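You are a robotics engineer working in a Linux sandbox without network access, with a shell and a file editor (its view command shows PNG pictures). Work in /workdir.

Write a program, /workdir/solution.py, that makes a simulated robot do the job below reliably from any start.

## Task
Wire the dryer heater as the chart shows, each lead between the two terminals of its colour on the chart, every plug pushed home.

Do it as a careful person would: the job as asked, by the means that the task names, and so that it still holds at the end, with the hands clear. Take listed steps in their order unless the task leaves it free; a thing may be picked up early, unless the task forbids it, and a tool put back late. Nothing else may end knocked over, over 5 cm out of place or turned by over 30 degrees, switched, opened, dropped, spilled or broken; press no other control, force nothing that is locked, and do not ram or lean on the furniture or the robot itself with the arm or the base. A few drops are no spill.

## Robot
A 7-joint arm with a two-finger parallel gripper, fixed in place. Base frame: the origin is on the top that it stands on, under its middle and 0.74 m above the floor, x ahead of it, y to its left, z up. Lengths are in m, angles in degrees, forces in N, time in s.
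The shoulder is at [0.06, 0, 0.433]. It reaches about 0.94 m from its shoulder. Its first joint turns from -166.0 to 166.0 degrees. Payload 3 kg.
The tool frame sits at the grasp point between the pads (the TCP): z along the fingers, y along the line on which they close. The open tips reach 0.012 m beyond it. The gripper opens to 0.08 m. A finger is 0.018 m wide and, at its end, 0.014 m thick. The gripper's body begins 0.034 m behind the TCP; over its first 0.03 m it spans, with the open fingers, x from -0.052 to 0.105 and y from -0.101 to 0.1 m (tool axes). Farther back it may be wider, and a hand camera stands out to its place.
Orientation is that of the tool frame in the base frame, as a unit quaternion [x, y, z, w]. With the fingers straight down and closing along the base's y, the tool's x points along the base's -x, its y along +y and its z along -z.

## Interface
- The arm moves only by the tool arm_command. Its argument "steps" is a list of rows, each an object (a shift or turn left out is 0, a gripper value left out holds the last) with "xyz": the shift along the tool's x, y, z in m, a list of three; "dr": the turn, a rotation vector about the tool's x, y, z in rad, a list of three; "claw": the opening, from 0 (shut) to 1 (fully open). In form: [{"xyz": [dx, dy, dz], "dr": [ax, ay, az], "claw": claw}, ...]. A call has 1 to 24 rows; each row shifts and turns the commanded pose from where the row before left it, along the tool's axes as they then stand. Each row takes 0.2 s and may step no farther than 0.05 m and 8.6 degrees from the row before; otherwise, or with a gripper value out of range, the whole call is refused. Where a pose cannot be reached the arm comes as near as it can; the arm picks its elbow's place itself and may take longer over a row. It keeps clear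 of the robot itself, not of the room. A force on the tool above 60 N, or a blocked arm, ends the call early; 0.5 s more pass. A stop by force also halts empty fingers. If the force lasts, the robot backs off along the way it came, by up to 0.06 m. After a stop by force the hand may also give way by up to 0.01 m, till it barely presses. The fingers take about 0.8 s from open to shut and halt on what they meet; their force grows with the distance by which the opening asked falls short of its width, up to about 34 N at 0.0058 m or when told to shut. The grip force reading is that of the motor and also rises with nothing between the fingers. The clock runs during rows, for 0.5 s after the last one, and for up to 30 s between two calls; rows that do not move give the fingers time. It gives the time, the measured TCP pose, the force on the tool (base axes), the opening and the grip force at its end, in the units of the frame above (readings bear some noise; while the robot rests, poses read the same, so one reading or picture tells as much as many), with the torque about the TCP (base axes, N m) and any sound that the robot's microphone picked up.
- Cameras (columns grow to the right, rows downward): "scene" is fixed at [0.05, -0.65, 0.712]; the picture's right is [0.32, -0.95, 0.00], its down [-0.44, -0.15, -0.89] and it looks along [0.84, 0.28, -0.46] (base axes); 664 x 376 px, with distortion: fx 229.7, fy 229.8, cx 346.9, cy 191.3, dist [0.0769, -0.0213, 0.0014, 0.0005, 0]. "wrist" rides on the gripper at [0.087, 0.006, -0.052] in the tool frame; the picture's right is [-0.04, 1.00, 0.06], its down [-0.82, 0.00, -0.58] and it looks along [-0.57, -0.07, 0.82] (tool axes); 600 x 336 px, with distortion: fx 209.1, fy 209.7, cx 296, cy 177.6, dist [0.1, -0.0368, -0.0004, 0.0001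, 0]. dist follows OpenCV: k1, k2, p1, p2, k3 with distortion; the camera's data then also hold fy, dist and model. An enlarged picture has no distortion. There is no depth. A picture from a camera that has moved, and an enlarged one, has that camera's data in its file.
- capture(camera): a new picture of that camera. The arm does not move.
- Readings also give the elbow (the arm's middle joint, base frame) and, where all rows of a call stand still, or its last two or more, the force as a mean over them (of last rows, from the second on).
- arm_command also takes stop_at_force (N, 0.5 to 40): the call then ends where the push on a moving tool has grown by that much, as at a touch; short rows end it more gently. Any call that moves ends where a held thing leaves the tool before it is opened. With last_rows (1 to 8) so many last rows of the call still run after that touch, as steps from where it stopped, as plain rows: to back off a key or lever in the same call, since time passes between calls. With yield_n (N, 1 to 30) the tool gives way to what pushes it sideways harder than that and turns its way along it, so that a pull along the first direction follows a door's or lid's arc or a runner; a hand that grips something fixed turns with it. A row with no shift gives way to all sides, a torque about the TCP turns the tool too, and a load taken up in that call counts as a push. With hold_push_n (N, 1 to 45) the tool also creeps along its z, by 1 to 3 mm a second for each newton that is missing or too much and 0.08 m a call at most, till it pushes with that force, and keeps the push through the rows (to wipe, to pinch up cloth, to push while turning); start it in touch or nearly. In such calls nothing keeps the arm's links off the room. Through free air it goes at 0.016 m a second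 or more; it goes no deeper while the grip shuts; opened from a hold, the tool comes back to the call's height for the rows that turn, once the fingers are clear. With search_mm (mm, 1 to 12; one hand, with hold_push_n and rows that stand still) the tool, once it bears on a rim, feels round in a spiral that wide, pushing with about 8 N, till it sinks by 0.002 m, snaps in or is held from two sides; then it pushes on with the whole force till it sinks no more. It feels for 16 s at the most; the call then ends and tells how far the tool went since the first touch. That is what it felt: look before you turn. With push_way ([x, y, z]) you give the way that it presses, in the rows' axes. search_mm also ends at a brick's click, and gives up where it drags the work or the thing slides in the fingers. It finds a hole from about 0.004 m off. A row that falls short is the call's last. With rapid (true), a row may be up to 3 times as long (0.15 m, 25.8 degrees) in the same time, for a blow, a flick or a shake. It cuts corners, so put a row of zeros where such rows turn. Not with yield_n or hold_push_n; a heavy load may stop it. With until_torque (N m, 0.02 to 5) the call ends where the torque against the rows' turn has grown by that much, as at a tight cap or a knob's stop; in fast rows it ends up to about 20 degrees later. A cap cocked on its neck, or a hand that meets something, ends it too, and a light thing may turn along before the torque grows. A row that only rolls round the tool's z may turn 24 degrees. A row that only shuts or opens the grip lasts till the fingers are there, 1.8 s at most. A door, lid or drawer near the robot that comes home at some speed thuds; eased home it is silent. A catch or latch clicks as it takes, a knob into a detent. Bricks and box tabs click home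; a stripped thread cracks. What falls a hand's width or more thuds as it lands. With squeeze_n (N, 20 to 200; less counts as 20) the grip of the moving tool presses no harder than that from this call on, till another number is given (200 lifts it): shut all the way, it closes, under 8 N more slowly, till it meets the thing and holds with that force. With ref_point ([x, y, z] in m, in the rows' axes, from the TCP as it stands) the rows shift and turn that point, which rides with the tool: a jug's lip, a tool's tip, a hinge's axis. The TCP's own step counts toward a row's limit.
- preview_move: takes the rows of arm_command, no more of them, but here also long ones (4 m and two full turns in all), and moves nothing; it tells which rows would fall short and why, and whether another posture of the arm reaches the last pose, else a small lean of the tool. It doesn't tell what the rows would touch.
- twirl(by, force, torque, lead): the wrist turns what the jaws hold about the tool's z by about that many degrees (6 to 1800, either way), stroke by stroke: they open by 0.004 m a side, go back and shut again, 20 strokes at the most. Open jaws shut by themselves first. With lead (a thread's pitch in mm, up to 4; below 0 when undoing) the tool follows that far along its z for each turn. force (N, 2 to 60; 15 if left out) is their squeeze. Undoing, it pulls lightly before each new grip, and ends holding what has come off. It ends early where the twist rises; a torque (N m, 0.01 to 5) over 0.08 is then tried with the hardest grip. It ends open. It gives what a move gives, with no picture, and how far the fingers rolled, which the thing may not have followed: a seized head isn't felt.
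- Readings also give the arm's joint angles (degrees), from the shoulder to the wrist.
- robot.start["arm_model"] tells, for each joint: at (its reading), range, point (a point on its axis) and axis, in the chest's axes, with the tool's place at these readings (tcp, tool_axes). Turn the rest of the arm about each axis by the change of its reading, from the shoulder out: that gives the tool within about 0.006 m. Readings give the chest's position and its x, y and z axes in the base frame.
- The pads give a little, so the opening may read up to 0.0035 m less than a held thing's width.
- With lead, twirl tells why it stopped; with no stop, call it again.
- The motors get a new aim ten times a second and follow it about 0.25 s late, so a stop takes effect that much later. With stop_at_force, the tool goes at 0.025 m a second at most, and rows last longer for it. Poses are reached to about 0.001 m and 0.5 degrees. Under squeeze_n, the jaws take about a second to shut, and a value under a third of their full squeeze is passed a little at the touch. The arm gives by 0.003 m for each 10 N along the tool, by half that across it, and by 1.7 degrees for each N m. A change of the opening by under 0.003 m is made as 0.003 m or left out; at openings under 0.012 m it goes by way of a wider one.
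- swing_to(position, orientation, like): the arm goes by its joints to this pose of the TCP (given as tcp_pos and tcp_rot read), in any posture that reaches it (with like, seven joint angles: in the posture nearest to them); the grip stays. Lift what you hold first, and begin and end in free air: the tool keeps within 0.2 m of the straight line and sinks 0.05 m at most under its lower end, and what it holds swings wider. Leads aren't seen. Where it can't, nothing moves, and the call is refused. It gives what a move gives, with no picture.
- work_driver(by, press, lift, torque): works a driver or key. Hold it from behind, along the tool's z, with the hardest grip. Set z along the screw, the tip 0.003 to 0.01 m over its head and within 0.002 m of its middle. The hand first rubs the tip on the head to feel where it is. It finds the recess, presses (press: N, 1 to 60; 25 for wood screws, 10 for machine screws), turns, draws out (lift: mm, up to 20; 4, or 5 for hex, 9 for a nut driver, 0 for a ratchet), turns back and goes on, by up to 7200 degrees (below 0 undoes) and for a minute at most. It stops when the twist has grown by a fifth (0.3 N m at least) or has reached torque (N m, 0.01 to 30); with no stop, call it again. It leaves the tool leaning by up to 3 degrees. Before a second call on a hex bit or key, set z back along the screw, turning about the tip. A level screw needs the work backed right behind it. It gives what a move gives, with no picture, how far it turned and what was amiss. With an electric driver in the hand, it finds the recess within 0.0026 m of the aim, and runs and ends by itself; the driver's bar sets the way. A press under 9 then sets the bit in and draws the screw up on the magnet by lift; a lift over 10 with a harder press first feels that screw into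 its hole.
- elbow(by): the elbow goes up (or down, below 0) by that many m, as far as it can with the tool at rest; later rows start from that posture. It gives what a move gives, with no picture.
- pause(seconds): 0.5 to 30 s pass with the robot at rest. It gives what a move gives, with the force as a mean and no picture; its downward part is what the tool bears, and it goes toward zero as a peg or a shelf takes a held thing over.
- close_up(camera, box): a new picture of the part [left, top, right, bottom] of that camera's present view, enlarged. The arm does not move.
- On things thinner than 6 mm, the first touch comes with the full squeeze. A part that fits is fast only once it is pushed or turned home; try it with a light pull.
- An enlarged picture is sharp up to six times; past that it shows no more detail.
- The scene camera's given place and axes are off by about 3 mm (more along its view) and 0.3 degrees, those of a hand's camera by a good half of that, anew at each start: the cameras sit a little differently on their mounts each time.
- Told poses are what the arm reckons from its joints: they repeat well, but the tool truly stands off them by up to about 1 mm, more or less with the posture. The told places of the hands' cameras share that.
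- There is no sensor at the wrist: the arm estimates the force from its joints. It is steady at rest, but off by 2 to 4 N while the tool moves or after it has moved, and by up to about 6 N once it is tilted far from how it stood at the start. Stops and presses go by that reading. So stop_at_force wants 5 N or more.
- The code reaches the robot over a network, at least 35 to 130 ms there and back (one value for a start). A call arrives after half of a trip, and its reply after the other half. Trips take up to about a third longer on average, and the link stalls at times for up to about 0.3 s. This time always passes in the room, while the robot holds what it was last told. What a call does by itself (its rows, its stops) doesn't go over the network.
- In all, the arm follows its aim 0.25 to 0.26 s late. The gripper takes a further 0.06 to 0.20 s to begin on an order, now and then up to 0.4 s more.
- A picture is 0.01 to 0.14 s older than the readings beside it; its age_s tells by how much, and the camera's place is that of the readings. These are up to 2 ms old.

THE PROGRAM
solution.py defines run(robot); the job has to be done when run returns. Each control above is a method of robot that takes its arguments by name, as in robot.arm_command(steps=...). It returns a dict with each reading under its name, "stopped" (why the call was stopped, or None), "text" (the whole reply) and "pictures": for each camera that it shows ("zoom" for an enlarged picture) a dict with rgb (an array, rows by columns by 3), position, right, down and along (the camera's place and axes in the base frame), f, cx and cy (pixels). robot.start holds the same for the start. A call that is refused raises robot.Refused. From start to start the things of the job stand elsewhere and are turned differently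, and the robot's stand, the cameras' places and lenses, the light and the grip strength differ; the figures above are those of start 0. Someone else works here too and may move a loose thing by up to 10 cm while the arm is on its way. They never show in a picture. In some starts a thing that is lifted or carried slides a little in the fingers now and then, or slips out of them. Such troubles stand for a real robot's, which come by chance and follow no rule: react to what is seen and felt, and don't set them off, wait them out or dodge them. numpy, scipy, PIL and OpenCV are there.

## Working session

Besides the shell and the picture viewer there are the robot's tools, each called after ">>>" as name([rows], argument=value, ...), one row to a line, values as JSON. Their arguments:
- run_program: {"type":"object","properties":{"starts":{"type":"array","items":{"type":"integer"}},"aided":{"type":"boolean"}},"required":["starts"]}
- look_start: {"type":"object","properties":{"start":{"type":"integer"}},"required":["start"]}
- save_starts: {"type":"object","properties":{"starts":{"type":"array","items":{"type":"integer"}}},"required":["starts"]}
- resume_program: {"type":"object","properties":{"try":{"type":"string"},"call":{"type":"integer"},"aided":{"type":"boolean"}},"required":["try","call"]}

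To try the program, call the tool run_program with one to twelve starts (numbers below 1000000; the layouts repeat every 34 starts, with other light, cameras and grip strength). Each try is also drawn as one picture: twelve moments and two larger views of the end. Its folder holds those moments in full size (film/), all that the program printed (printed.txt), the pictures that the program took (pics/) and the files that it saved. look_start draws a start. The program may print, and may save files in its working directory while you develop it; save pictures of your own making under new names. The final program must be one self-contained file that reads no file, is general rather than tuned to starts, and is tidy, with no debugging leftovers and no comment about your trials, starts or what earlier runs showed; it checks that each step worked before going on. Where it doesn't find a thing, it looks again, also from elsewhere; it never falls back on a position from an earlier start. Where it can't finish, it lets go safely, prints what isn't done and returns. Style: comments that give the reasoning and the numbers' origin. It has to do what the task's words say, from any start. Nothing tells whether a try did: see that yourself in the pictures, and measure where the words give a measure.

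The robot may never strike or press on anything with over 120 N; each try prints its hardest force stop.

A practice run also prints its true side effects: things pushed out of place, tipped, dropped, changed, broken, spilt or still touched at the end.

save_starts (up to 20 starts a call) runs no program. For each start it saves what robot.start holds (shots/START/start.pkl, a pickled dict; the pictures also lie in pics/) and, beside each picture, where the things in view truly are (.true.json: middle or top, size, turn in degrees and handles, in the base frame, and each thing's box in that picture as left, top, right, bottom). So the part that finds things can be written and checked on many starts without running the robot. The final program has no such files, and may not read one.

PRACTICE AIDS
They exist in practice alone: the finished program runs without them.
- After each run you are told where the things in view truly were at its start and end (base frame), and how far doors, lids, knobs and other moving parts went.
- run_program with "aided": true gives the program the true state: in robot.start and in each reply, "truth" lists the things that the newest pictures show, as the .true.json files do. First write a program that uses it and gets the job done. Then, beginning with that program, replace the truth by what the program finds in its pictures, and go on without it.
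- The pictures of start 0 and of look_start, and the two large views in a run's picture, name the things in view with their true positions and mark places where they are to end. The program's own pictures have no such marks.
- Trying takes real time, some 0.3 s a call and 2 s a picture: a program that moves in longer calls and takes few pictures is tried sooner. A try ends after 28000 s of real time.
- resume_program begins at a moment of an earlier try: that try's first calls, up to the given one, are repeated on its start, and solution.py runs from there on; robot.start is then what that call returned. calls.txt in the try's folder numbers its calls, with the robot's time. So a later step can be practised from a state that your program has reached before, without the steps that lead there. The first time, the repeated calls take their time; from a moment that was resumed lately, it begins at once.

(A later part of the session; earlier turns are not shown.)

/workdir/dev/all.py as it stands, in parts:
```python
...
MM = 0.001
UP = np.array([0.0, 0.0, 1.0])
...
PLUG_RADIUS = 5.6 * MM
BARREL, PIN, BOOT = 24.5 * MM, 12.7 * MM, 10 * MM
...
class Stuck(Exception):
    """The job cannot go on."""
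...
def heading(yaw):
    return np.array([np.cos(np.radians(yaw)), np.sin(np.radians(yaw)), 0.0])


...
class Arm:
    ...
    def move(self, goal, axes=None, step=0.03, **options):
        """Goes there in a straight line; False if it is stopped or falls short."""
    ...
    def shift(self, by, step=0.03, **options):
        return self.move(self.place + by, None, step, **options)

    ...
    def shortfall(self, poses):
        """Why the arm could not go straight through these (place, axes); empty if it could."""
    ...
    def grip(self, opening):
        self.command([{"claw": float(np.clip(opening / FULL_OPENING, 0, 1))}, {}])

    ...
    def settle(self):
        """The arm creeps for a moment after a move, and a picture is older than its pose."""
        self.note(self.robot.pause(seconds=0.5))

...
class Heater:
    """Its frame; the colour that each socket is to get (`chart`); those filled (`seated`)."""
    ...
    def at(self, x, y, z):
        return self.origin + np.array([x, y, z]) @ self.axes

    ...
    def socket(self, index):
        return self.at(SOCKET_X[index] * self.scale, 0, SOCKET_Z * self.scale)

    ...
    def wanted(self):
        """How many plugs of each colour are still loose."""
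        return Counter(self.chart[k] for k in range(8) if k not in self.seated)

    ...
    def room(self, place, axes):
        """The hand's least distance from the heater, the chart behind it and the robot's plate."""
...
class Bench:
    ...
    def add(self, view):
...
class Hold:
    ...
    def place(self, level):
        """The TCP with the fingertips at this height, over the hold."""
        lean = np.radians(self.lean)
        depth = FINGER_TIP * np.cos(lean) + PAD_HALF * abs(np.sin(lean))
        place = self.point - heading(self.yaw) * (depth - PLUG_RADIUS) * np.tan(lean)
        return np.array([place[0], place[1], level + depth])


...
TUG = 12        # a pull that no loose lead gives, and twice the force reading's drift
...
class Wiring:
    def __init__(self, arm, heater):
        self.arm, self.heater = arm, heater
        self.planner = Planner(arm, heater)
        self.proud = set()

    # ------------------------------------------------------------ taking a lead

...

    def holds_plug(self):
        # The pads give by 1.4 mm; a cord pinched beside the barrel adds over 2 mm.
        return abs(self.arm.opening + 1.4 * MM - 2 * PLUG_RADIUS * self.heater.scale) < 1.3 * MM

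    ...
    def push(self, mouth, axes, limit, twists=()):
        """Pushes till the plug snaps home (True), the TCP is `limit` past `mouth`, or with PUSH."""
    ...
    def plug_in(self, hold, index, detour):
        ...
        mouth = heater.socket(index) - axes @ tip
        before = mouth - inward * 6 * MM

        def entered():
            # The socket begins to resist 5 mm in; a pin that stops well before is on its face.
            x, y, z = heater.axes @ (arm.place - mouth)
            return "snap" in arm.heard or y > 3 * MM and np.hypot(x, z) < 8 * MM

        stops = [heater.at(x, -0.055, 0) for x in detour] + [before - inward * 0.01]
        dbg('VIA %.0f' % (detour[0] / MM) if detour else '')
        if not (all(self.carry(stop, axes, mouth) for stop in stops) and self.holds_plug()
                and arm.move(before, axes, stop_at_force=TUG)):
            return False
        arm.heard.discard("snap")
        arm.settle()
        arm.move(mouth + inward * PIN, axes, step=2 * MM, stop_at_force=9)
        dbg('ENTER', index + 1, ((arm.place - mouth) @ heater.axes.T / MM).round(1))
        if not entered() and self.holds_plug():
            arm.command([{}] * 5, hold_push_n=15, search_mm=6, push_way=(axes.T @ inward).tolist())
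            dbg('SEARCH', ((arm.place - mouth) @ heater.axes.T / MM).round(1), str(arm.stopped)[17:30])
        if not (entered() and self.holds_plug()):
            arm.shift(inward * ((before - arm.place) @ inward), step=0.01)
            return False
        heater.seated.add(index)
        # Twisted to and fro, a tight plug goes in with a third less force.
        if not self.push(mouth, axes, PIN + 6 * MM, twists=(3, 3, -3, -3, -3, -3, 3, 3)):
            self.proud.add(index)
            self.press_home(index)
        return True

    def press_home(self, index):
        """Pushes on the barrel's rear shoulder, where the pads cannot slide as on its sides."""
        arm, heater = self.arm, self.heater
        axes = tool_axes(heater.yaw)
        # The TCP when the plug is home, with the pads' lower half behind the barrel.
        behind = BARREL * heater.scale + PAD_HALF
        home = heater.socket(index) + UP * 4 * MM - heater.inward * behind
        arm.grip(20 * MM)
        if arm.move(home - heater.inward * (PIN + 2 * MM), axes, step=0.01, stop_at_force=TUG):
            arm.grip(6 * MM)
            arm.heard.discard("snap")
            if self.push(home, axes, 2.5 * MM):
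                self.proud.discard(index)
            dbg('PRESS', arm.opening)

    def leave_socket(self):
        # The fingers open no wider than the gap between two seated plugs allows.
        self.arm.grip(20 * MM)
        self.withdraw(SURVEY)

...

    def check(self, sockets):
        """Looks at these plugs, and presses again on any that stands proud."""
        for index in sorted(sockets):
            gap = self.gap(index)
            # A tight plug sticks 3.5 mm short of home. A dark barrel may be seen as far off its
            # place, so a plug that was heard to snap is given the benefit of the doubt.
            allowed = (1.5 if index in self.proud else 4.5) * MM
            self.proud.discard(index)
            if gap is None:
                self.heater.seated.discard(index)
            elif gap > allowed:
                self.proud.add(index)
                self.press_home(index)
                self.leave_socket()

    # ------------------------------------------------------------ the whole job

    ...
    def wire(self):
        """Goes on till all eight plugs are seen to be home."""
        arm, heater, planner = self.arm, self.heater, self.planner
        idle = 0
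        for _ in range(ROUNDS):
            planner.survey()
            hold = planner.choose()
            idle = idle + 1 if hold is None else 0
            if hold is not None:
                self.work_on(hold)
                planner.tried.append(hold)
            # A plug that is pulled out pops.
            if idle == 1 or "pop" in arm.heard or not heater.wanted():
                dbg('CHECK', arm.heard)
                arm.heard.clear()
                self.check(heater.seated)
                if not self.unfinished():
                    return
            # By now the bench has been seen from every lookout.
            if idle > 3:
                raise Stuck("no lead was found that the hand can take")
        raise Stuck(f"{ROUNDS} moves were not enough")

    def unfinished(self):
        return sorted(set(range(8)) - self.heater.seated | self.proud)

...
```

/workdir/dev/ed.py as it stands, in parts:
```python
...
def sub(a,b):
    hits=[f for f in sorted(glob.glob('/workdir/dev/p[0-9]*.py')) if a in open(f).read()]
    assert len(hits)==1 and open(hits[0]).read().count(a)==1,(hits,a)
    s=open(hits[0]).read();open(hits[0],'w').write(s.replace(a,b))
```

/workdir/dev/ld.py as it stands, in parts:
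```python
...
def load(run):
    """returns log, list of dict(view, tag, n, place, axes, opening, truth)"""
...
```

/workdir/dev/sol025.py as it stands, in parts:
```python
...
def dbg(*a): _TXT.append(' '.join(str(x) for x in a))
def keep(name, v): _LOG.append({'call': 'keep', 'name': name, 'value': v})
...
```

```bash
cd /workdir; grep -l "pop" runs/0*/dbg.txt; cat dev/p5_job.py; dev/rg 040_start67 388 404; cat dev/ed.py
```

```text
runs/017_start6/dbg.txt


# ---------------------------------------------------------------- measuring before the work

def find_heater(arm):
    """Candidates for the heater, the likeliest first: from the first pictures, then from above."""
    def search(view):
        return match_lid(view, arm.place, 0.6, range(0, 360, 4), 6 * MM)

    # The lid's likeness is over 0.7 where it is in full view; other things stay below.
    pictures = arm.robot.start["pictures"]
    found = [search(View(pictures["scene"])), search(arm.as_view(pictures["wrist"]))]
    ahead = yaw_of(arm.place - SHOULDER)
    for turn, good in zip((None, 0, 35, -35, 70, -70, 0), (0.8, 0.72, 0.72, 0.72, 0.65, 0, 0)):
        if turn is not None:
            spot = SHOULDER * [1, 1, 0] + heading(ahead + turn) * 0.42
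            arm.travel(*arm.looking_pose(spot, ahead + turn, 85, 0.46))
            arm.settle()
            found.append(search(arm.picture()))
        found.sort(key=lambda candidate: candidate[0])
        dbg('lid', [round(c[0], 2) for c in found])
        if found[-1][0] > good:
            yield found.pop()[1]


def sight_sockets(arm, heater, looks, find):
    """The heater fitted to the sockets seen in `looks` (tool pose, span of x); or None."""
    sightings = []
    for pose, xs in looks:
        if arm.travel(*pose):
            arm.settle()
            keep('rings', 0)
            view = arm.close_up(heater.box(xs, (0,), (0.02, 0.06)))
            sightings += [(index, view.place, ring) for index, ring in find(view, heater).items()]
    # More than eight sightings cannot all come from one place.
    if len(sightings) < 11:
        return None
    fitted, misfit = fit_heater(heater, sightings)
    dbg('heater', len(sightings), fitted.origin, round(fitted.yaw, 2), round(fitted.scale, 4), misfit)
    keep('h', (fitted.origin, fitted.yaw, fitted.scale))
    return fitted if misfit < 2 * MM and abs(fitted.scale - 1) < 0.15 else None


def measure_heater(arm, rough):
    """The heater to half a millimetre, from its sockets; None if they are not where expected."""
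    poses = [arm.looking_pose(rough.at(0.02 * side, 0, SOCKET_Z), rough.yaw + 25 * side, 50, 0.27)
             for side in (-1, 0, 1)]
    heater = sight_sockets(arm, rough, [(pose, (-0.18, 0.18)) for pose in poses], find_row)
    if heater is None:
        return None
    # The arm's own error changes with its posture, so the hand now stands as it will to plug in.
    looks = [((heater.at(x, -0.06, CARRY), tool_axes(heater.yaw)), (x - 0.07, x + 0.07))
             for x in np.linspace(0.125, -0.125, 6)]
    return sight_sockets(arm, heater, looks, find_rings)


def look_at_chart(arm, heater):
    """The chart's colours, once two readings agree."""
    readings = []
    for x, dip, reach in ((0, 25, 0.36), (0, 30, 0.32), (-0.12, 28, 0.3), (0.12, 28, 0.3),
                          (0, 20, 0.5), (-0.2, 22, 0.36), (0.2, 22, 0.36)):
        # It stands behind the heater. Aiming over its middle keeps the fingertips off the dots.
        arm.travel(*arm.looking_pose(heater.at(x, 0.26, 0.17), heater.yaw, dip, 0.44))
        arm.settle()
        keep('chart', 0)
        view = arm.close_up(heater.box((x - reach, x + reach), (0.2,), (0.05, 0.25)))
        colours = read_chart(view, heater)
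        dbg('chart', colours)
        if colours and colours in readings:
            return colours
        readings.append(colours)
    raise Stuck("the chart could not be read")


def size_up(arm):
    """The heater, measured, with the colours that the chart gives its sockets."""
    arm.shift(UP * max(0, SURVEY - arm.place[2]))
    arm.calibrate()
    for rough in find_heater(arm):
        heater = measure_heater(arm, rough)
        arm.shift(UP * 0.1)
        if heater is not None:
            heater.chart = look_at_chart(arm, heater)
            return heater
    raise Stuck("the heater was not found")
#388 arm_c 3 568.8 [0.5599 -0.1568 0.0418] [-4.2 -11.3 2.2] 0.0104 [-22 43 3 124 -13 12 -82] snap
push 14.1 12.0 [-0.2 0.6] {'snap'}
PUSH 14.1 12N {'snap'}
#389 arm_c 2 569.8 [0.5599 -0.1568 0.0418] [-0.9 -4.5 1.6] 0.0104 [-22 43 3 124 -14 12 -82]
#390 arm_c 2 571.0 [0.5601 -0.1556 0.0415] [-0.1 -1.2 0.8] 0.0204 [-22 43 3 124 -13 12 -82]
#391 arm_c 2 572.8 [0.5604 -0.1559 0.072] [0.8 -0.9 -2.9] 0.0204 [-23 38 4 127 -13 15 -82]
#392 arm_c 2 574.3 [0.5604 -0.1559 0.0718] [0.7 -0.9 -2.8] 0.08 [-23 38 4 127 -13 15 -82]
#393 arm_c 2 576.7 [0.5605 -0.156 0.1172] [-1.8 -1.5 -0.2] 0.08 [-25 31 6 129 -12 19 -83]
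travel [ 0.4044 -0.2012 0.2972] 76 [-23. -12. -1. 156. -41. 40. -67.] 0.7
#395 arm_c 5 582.2 [0.4824 -0.1796 0.2075] [-1.2 -2.2 -0.2] 0.08 [-18 10 -3 144 -28 26 -74]
#397 arm_c 5 587.7 [0.4038 -0.2004 0.2971] [-0.3 -0.5 -0.6] 0.08 [-19 -12 -5 156 -42 39 -66]
travel [ 0.4044 -0.2012 0.2972] 76 [-19. -12. -5. 156. -42. 40. -66.] 0.7
#398 swing 0 588.5 [0.404 -0.2013 0.2972] [-0.3 -0.1 -0.3] 0.08 [-19 -12 -5 156 -42 39 -66]
SURVEY yel[-218. -104.]-4/0.97 yel[-162. -110.]-4/0.93 blu[ -8. -138.]68/0.95 blu[ -20. -134.]69/0.00 front -0.287
BURDEN {}
HOLD blue [ -6. -139.] dist 0 skew -20 lean 0 cost -2.34 clutter 0.60
travel [ 0.4482 -0.1952 0.1172] 124 [ -39. 24. 8. 146. -19. 10. -137.] 0.1
#402 swing 0 594.1 [0.4481 -0.1952 0.1173] [-0.7 0.4 0.2] 0.08 [-39 24 8 146 -19 10 -136]
travel [ 0.3818 -0.24 0.1172] 124 [ -48. 22. 7. 152. -22. 7. -144.] 0.1
import glob
def sub(a,b):
    hits=[f for f in sorted(glob.glob('/workdir/dev/p[0-9]*.py')) if a in open(f).read()]
    assert len(hits)==1 and open(hits[0]).read().count(a)==1,(hits,a)
    s=open(hits[0]).read();open(hits[0],'w').write(s.replace(a,b))
```

```bash
cd /workdir; mkdir -p dev/old4; cp dev/p[0-9]*.py dev/old4/; cat dev/x4.py | head -50; cd dev; python3 - <<'EOF'
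from ed import sub
sub('''        self.proud = set()

''','''        self.proud = set()          # sockets whose plug is in, but was not heard to snap home
        self.refusals = Counter()   # how often that happened at each socket

''')
sub('''        stops = [heater.at(x, -0.055, 0) for x in detour] + [before - inward * 0.01]
''','''        self.draw_back(hold)
        stops = [heater.at(x, -0.055, 0) for x in detour] + [before - inward * 0.01]
''')
sub('''        heater.seated.add(index)
        # Twisted to and fro, a tight plug goes in with a third less force.
        if not self.push(mouth, axes, PIN + 6 * MM, twists=(3, 3, -3, -3, -3, -3, 3, 3)):
            self.proud.add(index)
            self.press_home(index)
        return True
''','''        # Twisted to and fro, a tight plug goes in with a third less force.
        if not (self.push(mouth, axes, PIN + 6 * MM, twists=(3, 3, -3, -3, -3, -3, 3, 3))
                or self.press_home(index)):
            # A cord may be pinched before the barrel, so the plug gets two fresh starts.
            self.refusals[index] += 1
            if self.refusals[index] < 3 and self.pull_out(mouth + inward * (PIN - 3 * MM), axes):
                return False
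            self.proud.add(index)
        heater.seated.add(index)
        return True
''')
sub('''        if arm.move(home - heater.inward * (PIN + 2 * MM), axes, step=0.01, stop_at_force=TUG):
            arm.grip(6 * MM)
            arm.heard.discard("snap")
            if self.push(home, axes, 2.5 * MM):
                self.proud.discard(index)
            dbg('PRESS', arm.opening)
''','''        if not arm.move(home - heater.inward * (PIN + 2 * MM), axes, step=0.01, stop_at_force=TUG):
            return False
        arm.grip(6 * MM)
        dbg('PRESS', arm.opening)
        arm.heard.discard("snap")
        return self.push(home, axes, 2.5 * MM)

    def pull_out(self, place, axes):
        """Takes a plug again with the hand there and draws it out; False if it stays in."""
        arm = self.arm
        arm.grip(20 * MM)
        arm.move(place, axes, step=0.01, stop_at_force=TUG)
        arm.grip(0)
        gripped = arm.opening
        arm.shift(-self.heater.inward * (PIN + 0.01), step=3 * MM, stop_at_force=40)
        dbg('PULL', gripped, arm.opening, arm.stopped)
        # Pads that slide off the barrel shut on the boot, which is little over half as thick.
        return not (arm.stopped or gripped > 1.4 * PLUG_RADIUS > arm.opening)
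''')
sub('''    def holds_plug(self):
''','''    def draw_back(self, hold):
        """Slides the pin out from under any cord across it, which it would carry to the socket."""
        arm = self.arm
        # The cord follows by up to a pin's length before it slips.
        back = arm.place - heading(hold.yaw) * 2 * PIN + UP * 2 * MM
        if self.heater.room(back, arm.axes) > 4 * MM and not arm.shortfall([(back, arm.axes)]):
            arm.move(back, step=0.01, stop_at_force=TUG)
            dbg('BACKSTOP' if arm.stopped else '')

    def holds_plug(self):
''')
sub('''    def check(self, sockets):
        """Looks at these plugs, and presses again on any that stands proud."""
        for index in sorted(sockets):
            gap = self.gap(index)
            # A tight plug sticks 3.5 mm short of home. A dark barrel may be seen as far off its
            # place, so a plug that was heard to snap is given the benefit of the doubt.
            allowed = (1.5 if index in self.proud else 4.5) * MM
            self.proud.discard(index)
            if gap is None:
                self.heater.seated.discard(index)
            elif gap > allowed:
                self.proud.add(index)
                self.press_home(index)
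                self.leave_socket()
''','''    def check(self):
        """Looks at the plugs in the heater, and presses again on any that stands proud."""
        # A plug that is pulled from its seat pops. Without that sound it is given the benefit of
        # the doubt, since a dark barrel may be seen up to 4 mm off its place.
        allowed = (1.5 if "pop" in self.arm.heard else 4.5) * MM
        self.arm.heard.clear()
        for index in sorted(self.heater.seated):
            gap = self.gap(index)
            if gap is None:
                self.heater.seated.discard(index)
                self.proud.discard(index)
            elif gap > allowed or index in self.proud:
                if self.press_home(index):
                    self.proud.discard(index)
                self.leave_socket()
''')
sub('''            self.leave_socket()
            self.check(self.proud & {index})
''','''            self.leave_socket()
''')
sub('''            # A plug that is pulled out pops.
            if idle == 1 or "pop" in arm.heard or not heater.wanted():
                dbg('CHECK', arm.heard)
                arm.heard.clear()
                self.check(heater.seated)
                if not self.unfinished():
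                    return
''','''            if idle == 1 or "pop" in arm.heard or not heater.wanted():
                dbg('CHECK', arm.heard)
                self.check()
            if not self.unfinished():
                return
            if not heater.wanted():
                raise Stuck("a plug does not snap home")
''')
sub('''        """Goes on till all eight plugs are seen to be home."""''','''        """Goes on till all eight plugs were heard to snap and are seen to be home."""''')
EOF
grep -n -B3 -A3 pop ../runs/017_start6/dbg.txt | cut -c1-200 | head -30; cat tx
```

```text
def run(robot):
    import types
    arm = Arm.__new__(Arm); arm.robot = robot; arm.heard = set(); arm.note(robot.start)
    inward = heading(yaw_of(-arm.axes[:, 0])); p0 = arm.place.copy(); axes = arm.axes
    def say(t): print(t, '%.1f %.0fN' % ((arm.place - p0) @ inward / MM, -arm.force @ inward), arm.heard or '', (arm.stopped or '')[:40], end=' | ')
    def go(mm, n): arm.command([{"xyz": (axes.T @ inward * mm * MM).tolist()}] * n)
    say('start')
    go(-1, 3); say('ease')
    for a in (6, -12, 12, -12, 12, -6):
        arm.command([{"dr": (axes.T @ inward * np.radians(a / 3)).tolist()}] * 3); say('w')
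578-   #426 arm_c 3 563.1 [0.5865, 0.0099, 0.0773] [2.0, 2.5, 0.2] 0.0028 [-4, 37, 4, 127, -9, 15, -114]  
579-travel [ 0.6028 -0.05    0.0776] 80 [ -5.  39.   0. 123.   0.  17. -85.] 0.0
580-   #427 preview_move every row is in reach
581:   #428 arm_c 6 565.8 [0.5964, -0.0226, 0.0766] [-0.3, 0.1, -0.1] 0.0028 [-3, 38, 0, 125, 0, 16, -96] pop stopped in row 5: the force on the tool changed by as much as was asked; the commanded pos
582-HELD BACK stopped in row 5: the force on the tool changed by as much as was asked; the commanded pose now lies on the row's line, as far along as the tool got
583-travel [0.5869 0.0105 0.0766] 123 [  -3.   38.    3.  127.   -6.   15. -117.] 0.0
584-   #429 preview_move every row is in reach
#!/usr/bin/env python3
# compact log; plain rounds are one word each.  -v: everything
import sys,re
full='-v' in sys.argv
for r in [a for a in sys.argv[1:] if a[0]!='-']:
    r=r.split('/')[-1];rounds=[''];n=0
    for l in open(f'/workdir/runs/{r}/dbg.txt'):
        m=re.match(r' +#(\d+)',l)
        if m: n=int(m[1])
        if m and ('thud' in l or ' pop' in l or 'limit' in l or 'left' in l or 'blocked' in l): rounds[-1]+=f' !{n}'+l[l.rindex(']')+1:].rstrip()[:60]
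        if l.startswith('SURVEY'): sn=n;rounds[-1]+=' S'
        if not re.match('[A-Z]',l) or l.startswith(('SURVEY','BURDEN','FLIP')): continue
        l=re.sub(r'\.(?=[ \]])','',re.sub(' +',' ',l.strip())).replace('[ ','[').replace(' ]',']').replace("{'snap'}",'snap')
        l=l.replace('dist 0 ','').replace('skew 0 ','').replace('lean 0 ','').replace('clutter 0.00','').replace('BETTER 0 0 0.0','').replace('score ','').replace('pitch ','p').replace('yaw ','y').replace('BETTER','B').replace('clutter ','cl').replace('cost ','c').replace('dist ','d').replace('skew ','s').replace('lean ','l')
        l=re.sub(r'TOUCH \[\S+ \S+ (\S+)\]',r'T\1',l);l=re.sub(r'FIT \[\S+ \S+ (\S+)\]',r'z\1',l);l=re.sub(r'GAP (\d) \[\S+ (\S+) \S+\]',r'g\1:\2',l)
        l=re.sub(r'GRIP (\S+)',lambda m:'G%.1f'%(1000*float(m[1])),l)
        if l.startswith('HOLD'): rounds.append(f'@{sn} '+l[5:])
        elif l.startswith('CHECK'): rounds.append(l)
        else: rounds[-1]+=' '+l[:60]
    out='== '+r
    for t in rounds:
        m=re.fullmatch(r'@\d+ (\w{3})\w* [^TF]* T\S+ \S+ G\S+(?: VIA \S+)? ENTER (\d) \[[^\]]*\] PUSH \S+ (\d+)N snap( S)?',t)
        if not full and t.startswith('CHECK'): t=re.sub(r' g\d:-?[012](\.\d)? 0\.[6-9]\d?\b',' .',t)
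        out+=f" {m[1]}{m[2]}/{m[3]}"+"v"*("VIA" in t) if m and not full else '\n  '+t+' |' if t.strip()!='S' else ''
    print(re.sub(' +',' ',out))
```

```bash
cd /workdir; cut -c1-200 dev/x3.py | head -20; grep -n "class Heater" -A45 dev/p3_find.py; cd dev; python3 - <<'EOF'
from ed import sub
sub('''        # A plug that is pulled from its seat pops. Without that sound it is given the benefit of
        # the doubt, since a dark barrel may be seen up to 4 mm off its place.
        allowed = (1.5 if "pop" in self.arm.heard else 4.5) * MM
        self.arm.heard.clear()
        for index in sorted(self.heater.seated):
            gap = self.gap(index)
            if gap is None:
                self.heater.seated.discard(index)
                self.proud.discard(index)
            elif gap > allowed or index in self.proud:
                if self.press_home(index):
                    self.proud.discard(index)
                self.leave_socket()
''','''        # A dark barrel may be seen this far off its place. But a plug that is pulled from its
        # seat pops, and after that sound a third of it is suspect.
        doubt = 4.5 * MM
        suspect = doubt / 3 if "pop" in self.arm.heard else doubt
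        self.arm.heard.clear()
        for index in sorted(self.heater.seated):
            gap = self.gap(index)
            if gap is not None and (gap > suspect or index in self.proud):
                snapped = self.press_home(index)
                self.leave_socket()
                if snapped:
                    self.proud.discard(index)
                    continue
                gap = self.gap(index)
            if gap is None:
                self.heater.seated.discard(index)
                self.proud.discard(index)
            elif gap > doubt:
                self.proud.add(index)
''')
EOF
```

```text
def run(robot):
    arm=Arm(robot)
    arm.shift(UP*max(0,.3-arm.place[2]))
    arm.calibrate()
    h=next(filter(None,(measure_heater(arm,c) for c in find_heater(arm,robot))),None)
    arm.shift(UP*.1)
    print(look_at_chart(arm,h))
    R=tool_axes(h.yaw,-25);arm.grip(.024)
    arm.travel(h.at(0,-.15,.4)-R@arm.camera_place,R);arm.settle()
    for x in (0,-.3,.3):
        keep('survey',x); arm.close_up(h.box((x-.17,x+.17),(-.32,.04),(0,)))
    keep('full',0)
    T=[t for t in robot.capture(camera='wrist')['truth'] if 'plug' in t['name']]
    for t in T:
        yaw=h.yaw+wrap(2*(t['yaw']+90-h.yaw))/2
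        P=np.array(t['centre']);R=tool_axes(yaw);G=P+UP*(HOVER-.005)
        side=min((-1,1),key=lambda s:abs(np.linalg.norm((G+s*.08*R[:,1]-SHOULDER)[:2])-.5))
        for k,g in enumerate((G+side*.08*R[:,1],G)):
            ok=arm.travel(g,R,[(G,R),(P+UP*.007,R)]);arm.settle()
            keep('close',(t,yaw,k));arm.close_up(P+corners([(-.04,.04),(-.04,.04),(0,)]))
9:class Heater:
10-    """Its frame; the colour that each socket is to get (`chart`); those filled (`seated`)."""
11-
12-    def __init__(self, origin, yaw, scale=1.0):
13-        self.origin, self.yaw, self.scale = np.asarray(origin, float), yaw, scale
14-        self.inward = heading(yaw)
15-        self.right = np.cross(self.inward, UP)
16-        self.axes = np.array([self.right, self.inward, UP])
17-        self.level = self.origin[2]
18-        self.chart, self.seated = [], set()
19-
20-    def at(self, x, y, z):
21-        return self.origin + np.array([x, y, z]) @ self.axes
22-
23-    def local(self, points):
24-        return (points - self.origin) @ self.axes.T
25-
26-    def box(self, *spans):
27-        return self.origin + corners(spans) @ self.axes
28-
29-    def socket(self, index):
30-        return self.at(SOCKET_X[index] * self.scale, 0, SOCKET_Z * self.scale)
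31-
32-    def over(self, place, height=HOVER):
33-        return np.array([place[0], place[1], self.level + height])
34-
35-    def open_sockets(self, colour):
36-        return [k for k in range(8) if self.chart[k] == colour and k not in self.seated]
37-
38-    def wanted(self):
39-        """How many plugs of each colour are still loose."""
40-        return Counter(self.chart[k] for k in range(8) if k not in self.seated)
41-
42-    def anchor(self, colour):
43-        """Where the cord leaves the plug that is already in, if one is."""
44-        for index in self.seated:
45-            if self.chart[index] == colour:
46-                return self.socket(index) - self.inward * (BARREL + BOOT) * self.scale
47-        return None
48-
49-    def solids(self):
50-        """Boxes in the heater's frame: the row of blocks, the body, the seated plugs."""
51-        boxes = [[(-0.158, 0.158), (0, 0.02), (0.027, 0.056)],
52-                 [(-0.17, 0.17), (0.02, 0.095), (0, HEATER_TOP + MM)]]
53-        boxes += [[(SOCKET_X[k] - 0.007, SOCKET_X[k] + 0.007), (-BARREL - BOOT, 0),
54-                   (SOCKET_Z - 0.006, SOCKET_Z + 0.006)] for k in self.seated]
```

```bash
cd /workdir; cat > dev/mkres <<'EOF'
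#!/usr/bin/env python3
# dev/mkres RUN "[seated idx]" ["extra code"]
import sys,pickle,os,numpy as np
L=pickle.load(open(f'/workdir/runs/{sys.argv[1]}/log.pkl','rb'));K={e['name']:e['value'] for e in L if e['call']=='keep'}
s=L[0]['reply'];t=lambda v:np.asarray(v).tolist() if not isinstance(v,(dict,str,type(None))) else v
st={k:t(s[k]) for k in ('arm_model','chest position','tcp_rot','tcp_pos','force','grip_width','joint angles','stopped')}
st['pictures']={'wrist':{k:t(v) for k,v in s['pictures']['wrist'].items() if k!='rgb'}}
o,y,sc=K['h']
open('/tmp/res.py','w').write(f'''
_ST={st!r}
_ST['pictures']['wrist']['rgb']=np.zeros((336,600,3))
_Arm=Arm
def Arm(robot):
    now=robot.start; robot.start=_ST; a=_Arm(robot); robot.start=now; a.settle(); return a
def size_up(arm):
    arm.camera_error=np.array({K['camera_error'].tolist()}); keep('camera_error',arm.camera_error)
    h=Heater({o.tolist()},{float(y)},{float(sc)}); keep('h',(h.origin,h.yaw,h.scale)); h.chart=[0,1,1,2,0,3,2,3]; h.seated=set({sys.argv[2]}); return h
'''+(sys.argv[3] if len(sys.argv)>3 else '')+'\n')
os.system('/workdir/dev/mk /tmp/res.py')
EOF
chmod +x dev/mkres; grep -m1 "^chart" runs/040_start67/dbg.txt; dev/mkres 040_start67 "[0,1,2,4,7]" "
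_db=Wiring.draw_back
Wiring.draw_back=lambda s,h: s.planner.tried and _db(s,h)
"
```

```text
chart [0, 1, 1, 2, 0, 3, 2, 3]
```

>>> resume_program(try="040_start67", call=397)

```text
start 67: the program ran to its end; ended at 1561 s after 678 calls; force stops 0; side effects: none; picture: runs/041_start67/film.png
truly, at the start (base frame, m): yellow lead middle [0.175, -0.253, -0.007]; yellow plug middle [0.185, -0.151, -0.004], turned -21.0 degrees; yellow plug middle [0.237, -0.172, -0.004], turned -21.0 degrees; black lead middle [0.337, -0.241, -0.007]; black plug middle [0.302, -0.144, -0.004], turned 4.0 degrees; black plug middle [0.358, -0.14, -0.004], turned 4.0 degrees; red lead middle [0.479, -0.255, -0.005]; red plug middle [0.482, -0.155, -0.004], turned -17.0 degrees; red plug middle [0.535, -0.171, -0.004], turned -17.0 degrees; blue lead middle [0.426, -0.332, -0.007]; blue plug middle [0.458, -0.234, -0.004], turned -34.0 degrees; blue plug middle [0.504, -0.265, -0.004], turned -34.0 degrees
truly, at the end (base frame, m): yellow lead middle [0.409, -0.194, 0.023]; yellow plug middle [0.395, -0.11, 0.034], turned -15.0 degrees; yellow plug middle [0.527, -0.144, 0.034], turned -15.0 degrees; black lead middle [0.343, -0.189, 0.013]; black plug middle [0.277, -0.084, 0.034], turned -16.0 degrees; black plug middle [0.444, -0.123, 0.034], turned -15.0 degrees; red lead middle [0.312, -0.186, 0.015]; red plug middle [0.311, -0.089, 0.034], turned -15.0 degrees; red plug middle [0.36, -0.103, 0.034], turned -14.0 degrees; blue lead middle [0.498, -0.226, 0.016]; blue plug middle [0.561, -0.153, 0.034], turned -15.0 degrees; blue plug middle [0.478, -0.132, 0.034], turned -14.0 degrees; wiring chart middle [0.599, 0.128, 0.127], turned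 -6.0 degrees
All eight plugs are home.
rounds 14
real 974 cpu 36
```

```bash
cd /workdir; dev/tx -v runs/041_start67 | cut -c1-330; grep -n "pop" runs/041_start67/dbg.txt | cut -c1-200; grep SURVEY runs/041_start67/dbg.txt | head -3
```

```text
== 041_start67
 @4 blue [77 -182] d47 c-1.58 cl0.23 CORD 0 0 0.75 T-1.2 -6.8 G2.2 LAY [248 -110] -42 S |
 @36 blue [37 -143] d37 c-1.60 CORD 0 0 0.77 T-0.8 -6.4 G2.2 LAY [104 -179] 100 S |
 @72 blue [186 -239] d117 c-1.07 CORD 1 -4 0.73 T-1 -2.6 G2.2 LAY [121 -169] 67 S |
 @108 blue [262 -82] c-1.21 cl2.20 z5.1 y-43 p1.2 0.68 T-1.3 -6.3 G10.4 ENTER 6 [-0.4 9.8 0] PUSH 14.7 12N snap S |
 @146 yellow [-162 -112] s10 l10 c2.61 z5.5 y-7 p0.7 0.84 B 20 0 0.0 T-1.2 -6.6 G10.2 ENTER 7 [-0.2 9.1 0.1] PUSH 13.8 13N snap S |
 @220 yellow [-55 -144] d80 c0.06 GUESS CORD 0 2 0.79 T-1.4 -9.0 G2.8 LAY [15 -190] 94 HELD BACK stopped in row 2: the force on the tool changed by S |
 @257 yellow [-104 -132] s30 l-4 c-0.99 cl1.29 z5.7 y81 p-4.3 0.60 B 10 -4 2.17 T2.1 -3.7 G10.4 ENTER 4 [-0.3 9.3 -0.3] PUSH 14.5 10N snap |
 CHECK snap g1:-4.3 0.82 g2:11.9 0.07 g3:11.7 0.06 g4:0.3 0.73 g5:1.3 0.91 g6:0.7 0.81 g7:1.5 0.9 g8:11.5 0.06 S |
 @331 blue [42 -190] d37 c-1.29 CORD 0 -2 0.79 T-1.2 -4.8 G2.2 LAY [-63 -182] 106 S |
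 @370 blue [-86 -182] s10 c-1.78 cl1.33 z4.9 y88 p1.6 0.82 T-1 -5.8 G10.4 ENTER 8 [-0.3 9 0] PUSH 14.0 11N snap S |
 @416 red [-6 -205] c2.44 z5.1 y60 p-1.0 0.76 T-1.2 -6.3 G10.4 ENTER 2 [-0.1 9.4 -0.1] PUSH 14.7 15N snap S |
 @469 red [38 -110] d87 s20 c-1.40 CORD 0 -4 0.78 B 20 0 0.0 T-1 -2.6 G2.8 LAY [-95 -192] -99 HELD BACK stopped in row 5: the force on the tool changed by S |
 @503 red [45 -80] d57 s20 l12 c-0.64 cl0.31 CORD 1 -4 0.75 B 20 12 0.15 T-1.1 -2.7 G2.8 LAY [33 -176] -123 S |
 @548 red [-22 -166] d127 s20 c-0.32 cl0.69 CORD 0 -4 0.77 B 20 0 0.57 T2.5 0.9 T2.4 0.8 G2.4 LAY [-70 -144] -107 S |
 @585 red [68 -158] c-1.88 cl1.25 z8.6 y-97 p-19.1 0.83 B -10 0 0.1 T-1.2 -10.6 G10.6 ENTER 3 [-0.1 8.8 -0.4] PUSH 13.4 15N snap |
 CHECK snap g1:-4.3 0.71 g2:1.7 0.83 g3:-0.3 0.77 g4:-0.1 0.78 g5:1.5 0.88 g6:0.9 0.72 g7:1.5 0.89 g8:1.3 0.87 S END None 14 |
SURVEY yel[-162. -110.]-4/0.96 yel[-218. -104.]-4/0.94 blu[  94. -138.]-22/0.99 front -0.287
SURVEY yel[-162. -110.]-4/0.98 yel[-218. -104.]-4/0.96 blu[   2. -132.]74/0.99 front -0.287
SURVEY yel[-162. -110.]-4/0.96 yel[-218. -106.]-4/0.94 blu[  78. -194.]74/1.00 front -0.287
```

```bash
cd /workdir; cat runs/0{24,25,29,30,38,40}_*/dbg.txt | python3 -c "
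import sys,re,collections
d=collections.defaultdict(list)
for l in sys.stdin:
    m=re.match(r'GAP (\d) \[ *(\S+) +(\S+) +(\S+) *\] (\S+)',l)
    if m and float(m[5])>.45: d['krrykbyb'[int(m[1])-1]].append(round(float(m[3])))
for k,v in d.items(): print(k,sorted(collections.Counter(v).items()))
"; grep -n "def sight_plug" -B60 -A45 dev/p4_see.py
```

```text
k [(-4, 4), (-3, 5), (-2, 25), (-1, 14), (0, 21), (1, 36), (2, 12), (3, 2), (4, 1), (8, 1)]
r [(-1, 1), (0, 24), (1, 41), (2, 47), (3, 4), (4, 4)]
y [(-3, 3), (-2, 9), (-1, 15), (0, 38), (1, 39), (2, 18)]
b [(-6, 1), (-1, 4), (0, 24), (1, 45), (2, 48)]
46-    tint = np.minimum(r, g) - b - 0.2 * np.maximum(1 - g, 0)
47-    tint /= np.clip((230 - bench[..., 2]) / 120, 0.1, 1)
48-    rim = np.maximum(cv2.dilate(tint, disc(4)),
49-                     cv2.dilate(tint, disc(9)) * ramp(b - light, 0.04, 0.12))
50-    ridge = share(cv2.morphologyEx(light, cv2.MORPH_TOPHAT, disc(10)), 0.24) * ramp(rim, 0.12, 0.2)
51-    yellow = np.maximum(ridge, ramp(tint, 0.2, 0.34)) * (1 - red)
52-    yellow *= ramp(light - np.minimum(b, 1) / 4, 0.68, 0.73)
53-    # Closing fills the highlight, up to 4 mm wide, that runs along a barrel.
54-    shares = np.stack([black, red, yellow, blue], -1) * seen[..., None]
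55-    return cv2.morphologyEx(shares, cv2.MORPH_CLOSE, disc(2))
56-
57-
58-def read_chart(view, heater):
59-    """The colour (an index into COLOURS) of each of the eight terminals, or None.
60-
61-    The chart draws the terminals as dots in a line, in pairs like the sockets and in their order.
62-    """
63-    # Ink is what a spot lacks of the paper's red, green and blue; glare weakens all three alike.
64-    rgb = smooth(view.rgb, 0.7) + 10
65-    ink = 1 - rgb / cv2.morphologyEx(smooth(rgb, 1.5), cv2.MORPH_CLOSE, disc(15))
66-    inks = unit([(1, 1, 1), (0.2, 1, 1), (0, 0.2, 1), (1, 0.7, 0.1)])
67-    strength = ink.max(-1) * view.clear
68-    inked = strength > np.maximum(0.55 * cv2.dilate(strength, disc(3)), 0.12)
69-    depth = smooth(ndimage.distance_transform_edt(inked), 1)
70-    middles = np.argwhere((depth > 2.2) & (depth == ndimage.maximum_filter(depth, 13)))
71-    dots = [(depth[row, column], column, row, np.argmax(inks @ ink[row, column]))
72-            for row, column in middles]
73-    (rightward,) = np.diff(view.project(heater.box((-0.1, 0.1), (0.2,), (0.15,))), axis=0)
74-    dots = np.array(sorted(dots, reverse=True)[:150]).reshape(-1, 4)
75-    size, places, colours = dots[:, 0], dots[:, 1:3], dots[:, 3].astype(int)
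76-    for first, last in itertools.permutations(range(len(dots)), 2):
77-        line = places[last] - places[first]
78-        if line @ unit(rightward) <= 0.6 * np.linalg.norm(line):
79-            continue
80-        along = (places - places[first]) @ line / (line @ line)
81-        off = np.linalg.norm(places - places[first] - along[:, None] * line, axis=1)
82-        # Letters and the drawn wires are less than half as thick as the dots.
83-        usual = size[first] + along * (size[last] - size[first])
84-        row = np.flatnonzero((abs(along - 0.5) < 0.51) & (off < 0.6 * usual)
85-                             & (abs(size - usual) < 0.3 * usual))
86-        row = row[np.argsort(along[row])]
87-        if sorted(colours[row]) == [0, 0, 1, 1, 2, 2, 3, 3]:
88-            gaps = np.diff(along[row])
89-            if (gaps[1::2] > np.maximum(gaps[:-1:2], gaps[2::2])).all() and gaps.max() < 0.25:
90-                return colours[row].tolist()
91-    return None
92-
93-
94-class Plug:
95-    """`middle` is the middle of the barrel; `axis` points along the pin; `score` is up to 1."""
96-
97-    def __init__(self, colour, middle, axis, score=0.0):
98-        self.colour, self.middle, self.axis, self.score = colour, middle, axis, score
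99-        self.cord = []
100-
101-    def bend(self):
102-        """The leads keep their U shape: up to 1 if it bends to this plug's right, to -1 if left."""
103-        return np.clip(sum(yaw - self.cord[0][1] for _, yaw in self.cord[:45]) / 2000, -1, 1)
104-
105-
106:def sight_plug(view, rough, reach, turns):
107-    """The barrel near `rough` in one close view, in the plane through it that faces the camera.
108-
109-    Its two sides are sharp edges a diameter apart, whatever the colours, highlights and shadows.
110-    """
111-    cell = 0.2 * MM
112-    along, across = (np.arange(-half - reach, half + reach, cell)
113-                     for half in (BARREL, 2 * PLUG_RADIUS))
114-    length, radius = round(BARREL / cell) | 1, round(PLUG_RADIUS / cell)
115-    inside = (abs(across) <= reach)[:, None] & (abs(along) <= reach)
116-    side = unit(np.cross(rough.axis, rough.middle - view.place))
117-    steps = np.arange(-50, 51) * MM
118-    around = lattice(rough.middle, rough.axis, steps, side, steps)
119-    own = colour_shares(*view.sample(around))[..., rough.colour]
120-    best = Plug(rough.colour, rough.middle, rough.axis)
121-    for turn in np.radians(turns):
122-        axis = np.cos(turn) * rough.axis + np.sin(turn) * side
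123-        normal = np.cos(turn) * side - np.sin(turn) * rough.axis
124-        points = lattice(rough.middle, axis, along, normal, across)
125-        rgb, seen = view.sample(points)
126-        root = cv2.blur(np.sqrt(rgb), (7, 1))
127-        step = np.linalg.norm(np.roll(root, 1, 0) - np.roll(root, -1, 0), axis=-1)
128-        step = np.maximum(step - cv2.blur(step, (1, 9)), 0)
129-        edge = cv2.blur(cv2.blur(step / (step + 0.3) * seen, (length, 1)), (25, 1))
130-        # The radius varies by some percent; the weaker side counts most.
131-        sides = np.max([np.sqrt(np.abs(np.roll(edge, a, 0) * np.roll(edge, -b, 0)))
132-                        for a in range(radius - 2, radius + 3) for b in (a, a + 1)], axis=0)
133-        cells = ((points - rough.middle) @ np.transpose([rough.axis, side]) - steps[0]) / MM
134-        colour = cv2.remap(own, cells.astype(np.float32), None, cv2.INTER_LINEAR)
135-        colour = cv2.blur(colour, (length, 2 * radius + 1))
136-        score = sides * (0.3 + 0.7 * ramp(colour, 0, 0.7)) * inside
137-        peak = np.unravel_index(score.argmax(), score.shape)
138-        if score[peak] > best.score:
139-            best = Plug(rough.colour, points[peak], axis, float(score[peak]))
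140-    return best
141-
142-
143-def fit_plug(plug, views):
144-    """The plug in space: each of two views gives a plane that holds its axis."""
145-    for reach, turns in ((12 * MM, np.arange(-21, 22, 1.5)), (3 * MM, np.arange(-2, 2.1, 0.4))):
146-        seen = [sight_plug(view, plug, reach, turns) for view in views]
147-        if not all(s.score for s in seen):
148-            return Plug(plug.colour, plug.middle, plug.axis)
149-        rays = [unit(s.middle - view.place) for s, view in zip(seen, views)]
150-        normals = [unit(np.cross(s.axis, ray)) for s, ray in zip(seen, rays)]
151-        axis = unit(np.cross(*normals))
```

```bash
cd /workdir/dev; python3 - <<'EOF'
from ed import sub
sub('''        # A dark barrel may be seen this far off its place. But a plug that is pulled from its
        # seat pops, and after that sound a third of it is suspect.
        doubt = 4.5 * MM
        suspect = doubt / 3 if "pop" in self.arm.heard else doubt
''','''        # A dark barrel may be seen this far off its place. But a plug that is pulled from its
        # seat pops, and after that sound any gap is suspect.
        doubt = 4.5 * MM
        suspect = 0 if "pop" in self.arm.heard else doubt
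''')
EOF
cd ..; cat > /tmp/x.py <<'EOF'

_push=Wiring.push; _n=[0]
def _p(s,mouth,axes,limit,twists=()):
    _n[0]+=1
    if _n[0] in (1,2): return False           # stuck short: pulled out before the snap
    r=_push(s,mouth,axes,limit,twists)
    return r and _n[0]!=5                      # really home, but taken as not
Wiring.push=_p
ROUNDS=6
EOF
dev/mk /tmp/x.py; for r in runs/040_*; do echo $r $(grep "^PUSH.*snap" $r/dbg.txt | awk '{print $3}' | tr '\n' ' '); done
```

```text
runs/040_start101 3N 2N 0N 12N 2N 5N 2N 2N
runs/040_start36 14N 16N 13N 14N 16N 12N 15N 12N
runs/040_start41 8N 9N 10N 9N 8N 12N 7N 9N
runs/040_start44 5N 15N 3N -1N 4N 3N 5N 26N
runs/040_start45 15N 16N 16N 18N 22N 14N 19N 15N
runs/040_start52 8N 11N 9N 11N 11N 12N 8N -0N
runs/040_start58 23N 23N 22N 29N 23N 30N 22N 23N
runs/040_start63 1N 11N 13N 11N 10N 13N 12N 12N
runs/040_start64 11N 12N 20N 15N 12N 15N 13N 1N
runs/040_start67 14N 16N 14N 16N 12N 11N 11N
runs/040_start72 16N 24N 29N 14N 27N 29N 18N 9N
runs/040_start85 10N 14N 9N 9N 10N 8N 12N 3N
```

>>> resume_program(try="025_start12", call=1)

```text
start 12: the program ran to its end; ended at 1 s after 0 calls; force stops 0; side effects: none; picture: runs/042_start12/film.png
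truly, at the start (base frame, m): yellow lead middle [0.289, 0.189, -0.005]; yellow plug middle [0.23, 0.272, -0.002], turned 20.0 degrees; yellow plug middle [0.282, 0.291, -0.002], turned 20.0 degrees; black lead middle [0.3, 0.381, -0.005]; black plug middle [0.199, 0.372, -0.002], turned 80.0 degrees; black plug middle [0.208, 0.427, -0.002], turned 79.0 degrees; red lead middle [0.334, 0.464, -0.005]; red plug middle [0.253, 0.525, -0.002], turned 37.0 degrees; red plug middle [0.298, 0.558, -0.002], turned 36.0 degrees; blue lead middle [0.469, 0.574, -0.005]; blue plug middle [0.367, 0.57, -0.002], turned 76.0 degrees; blue plug middle [0.38, 0.624, -0.002], turned 76.0 degrees; wiring chart middle [-0.009, 0.693, 0.132], turned 62.0 degrees
truly, at the end (base frame, m): yellow lead middle [0.289, 0.189, -0.005]; yellow plug middle [0.23, 0.272, -0.002], turned 20.0 degrees; yellow plug middle [0.282, 0.291, -0.002], turned 20.0 degrees; black lead middle [0.3, 0.381, -0.005]; black plug middle [0.199, 0.372, -0.002], turned 80.0 degrees; black plug middle [0.208, 0.427, -0.002], turned 79.0 degrees; red lead middle [0.334, 0.464, -0.005]; red plug middle [0.253, 0.525, -0.002], turned 37.0 degrees; red plug middle [0.298, 0.558, -0.002], turned 36.0 degrees; blue lead middle [0.469, 0.574, -0.005]; blue plug middle [0.367, 0.57, -0.002], turned 76.0 degrees; blue plug middle [0.38, 0.624, -0.002], turned 76.0 degrees; wiring chart middle [-0.009, 0.693, 0.132], turned 62.0 degrees
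Traceback (most recent call last):
  File "solution.py", line 1742, in run
    try: _run(_Rec(robot))
         ~~~~^^^^^^^^^^^^^
  File "solution.py", line 1696, in run
    arm, wiring = Arm(robot), None
                  ~~~^^^^^^^
  File "solution.py", line 271, in __init__
    camera = robot.start["pictures"]["wrist"]
             ~~~~~~~~~~~~~~~~~~~~~~~^^^^^^^^^
KeyError: 'wrist'

real 0 cpu 1
```

```bash
cd /workdir; dev/mkres 025_start12 "[]" "$(cat /tmp/x.py)"; dev/tx -v runs/025_start12 | cut -c1-30 | head -3
```

```text
== 025_start12
 @52 black [-46 -81] d37 c1.19
 @85 red [83 -85] d37 c1.19 CO
```

>>> resume_program(try="025_start12", call=1)

```text
start 12: the program ran to its end; ended at 499 s after 311 calls; force stops 0; side effects: none; picture: runs/043_start12/film.png
truly, at the start (base frame, m): yellow lead middle [0.289, 0.189, -0.005]; yellow plug middle [0.23, 0.272, -0.002], turned 20.0 degrees; yellow plug middle [0.282, 0.291, -0.002], turned 20.0 degrees; black lead middle [0.3, 0.381, -0.005]; black plug middle [0.199, 0.372, -0.002], turned 80.0 degrees; black plug middle [0.208, 0.427, -0.002], turned 79.0 degrees; red lead middle [0.334, 0.464, -0.005]; red plug middle [0.253, 0.525, -0.002], turned 37.0 degrees; red plug middle [0.298, 0.558, -0.002], turned 36.0 degrees; blue lead middle [0.469, 0.574, -0.005]; blue plug middle [0.367, 0.57, -0.002], turned 76.0 degrees; blue plug middle [0.38, 0.624, -0.002], turned 76.0 degrees; wiring chart middle [-0.009, 0.693, 0.132], turned 62.0 degrees
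truly, at the end (base frame, m): yellow lead middle [0.288, 0.189, -0.005]; yellow plug middle [0.23, 0.272, -0.002], turned 20.0 degrees; yellow plug middle [0.276, 0.289, -0.002], turned 23.0 degrees; black lead middle [0.255, 0.398, 0.017]; black plug middle [0.136, 0.377, 0.035], turned 57.0 degrees; black plug middle [0.228, 0.517, 0.035], turned 56.0 degrees; red lead middle [0.3, 0.397, 0.006]; red plug middle [0.182, 0.447, 0.035], turned 56.0 degrees; red plug middle [0.36, 0.507, -0.002], turned -10.0 degrees; blue lead middle [0.469, 0.574, -0.005]; blue plug middle [0.367, 0.57, -0.002], turned 76.0 degrees; blue plug middle [0.38, 0.624, -0.002], turned 76.0 degrees; wiring chart middle [-0.009, 0.693, 0.132], turned 62.0 degrees
Stopped because 6 moves were not enough. Terminals still to be wired: [2, 4, 6, 7, 8]
rounds 6
real 496 cpu 27
```

```bash
cd /workdir; dev/tx -v runs/043_start12 | cut -c1-330
```

```text
== 043_start12
 @5 red [83 -85] d37 c1.19 CORD 0 -2 0.77 T-0.8 -4.4 G2.1 LAY [106 -196] 0 S |
 @37 black [-59 -48] s-10 l10 c1.14 z5.2 y22 p0.1 0.89 B -10 10 0.0 T-0.8 -6.0 G9.8 ENTER 5 [0 3.8 -0.2] PRESS 0.0056 PULL 0.0094 0.0094 None LAY [-30 -152] 0 S |
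 @87 black [-92 -138] c0.09 z5.6 y-1 p-0.1 0.90 T-0.8 -6.4 G9.8 VIA -190 ENTER 1 [-0.1 5 0.2] PUSH 13.0 22N snap S |
 @136 black [-24 -133] c-2.96 z6.2 y-61 p0.1 0.90 T-0.7 -6.9 G9.9 ENTER 5 [0 3.6 0.8] PUSH 13.1 29N snap S |
 @182 red [64 -134] c0.06 z5 y-9 p0.0 0.81 T-0.7 -5.7 G9.8 ENTER 2 [-0.2 6.6 0.1] PUSH 14.1 31N snap PRESS 0.0054 PUSH -7.6 54N set() !237 pop PULL 0.0098 0.0098 None LAY [30 -152] 0 |
 CHECK {'pop'} g1:0.3 0.81 g5:1.1 0.89 S |
 @262 red [30 -146] c0.17 z6 y-4 p-0.7 0.83 T-0.7 -6.7 G9.8 ENTER 3 [0 3.1 0.2] PUSH 12.9 25N snap S END None 6 |
```

```bash
cd /workdir; dev/mk; cat dev/ty
```

```text
#!/bin/bash
# only the rounds in which something was amiss
/workdir/dev/tx "$@" | sed -E 's/ ENTER ([1-8]) \[[^]]*\] SEARCH \[[^]]*\] it sank and PUSH/ E\1 srch/; s/ CORD [-0-9. ]*/ C /; s/ [a-z]{3}[1-8]\/[0-9]+v?//g' | grep -E '^==|FAILED|HELD|SNAG|EARLY|set\(\)|!|SEARCH|GUESS|pop|PRESS' | cut -c1-220
```

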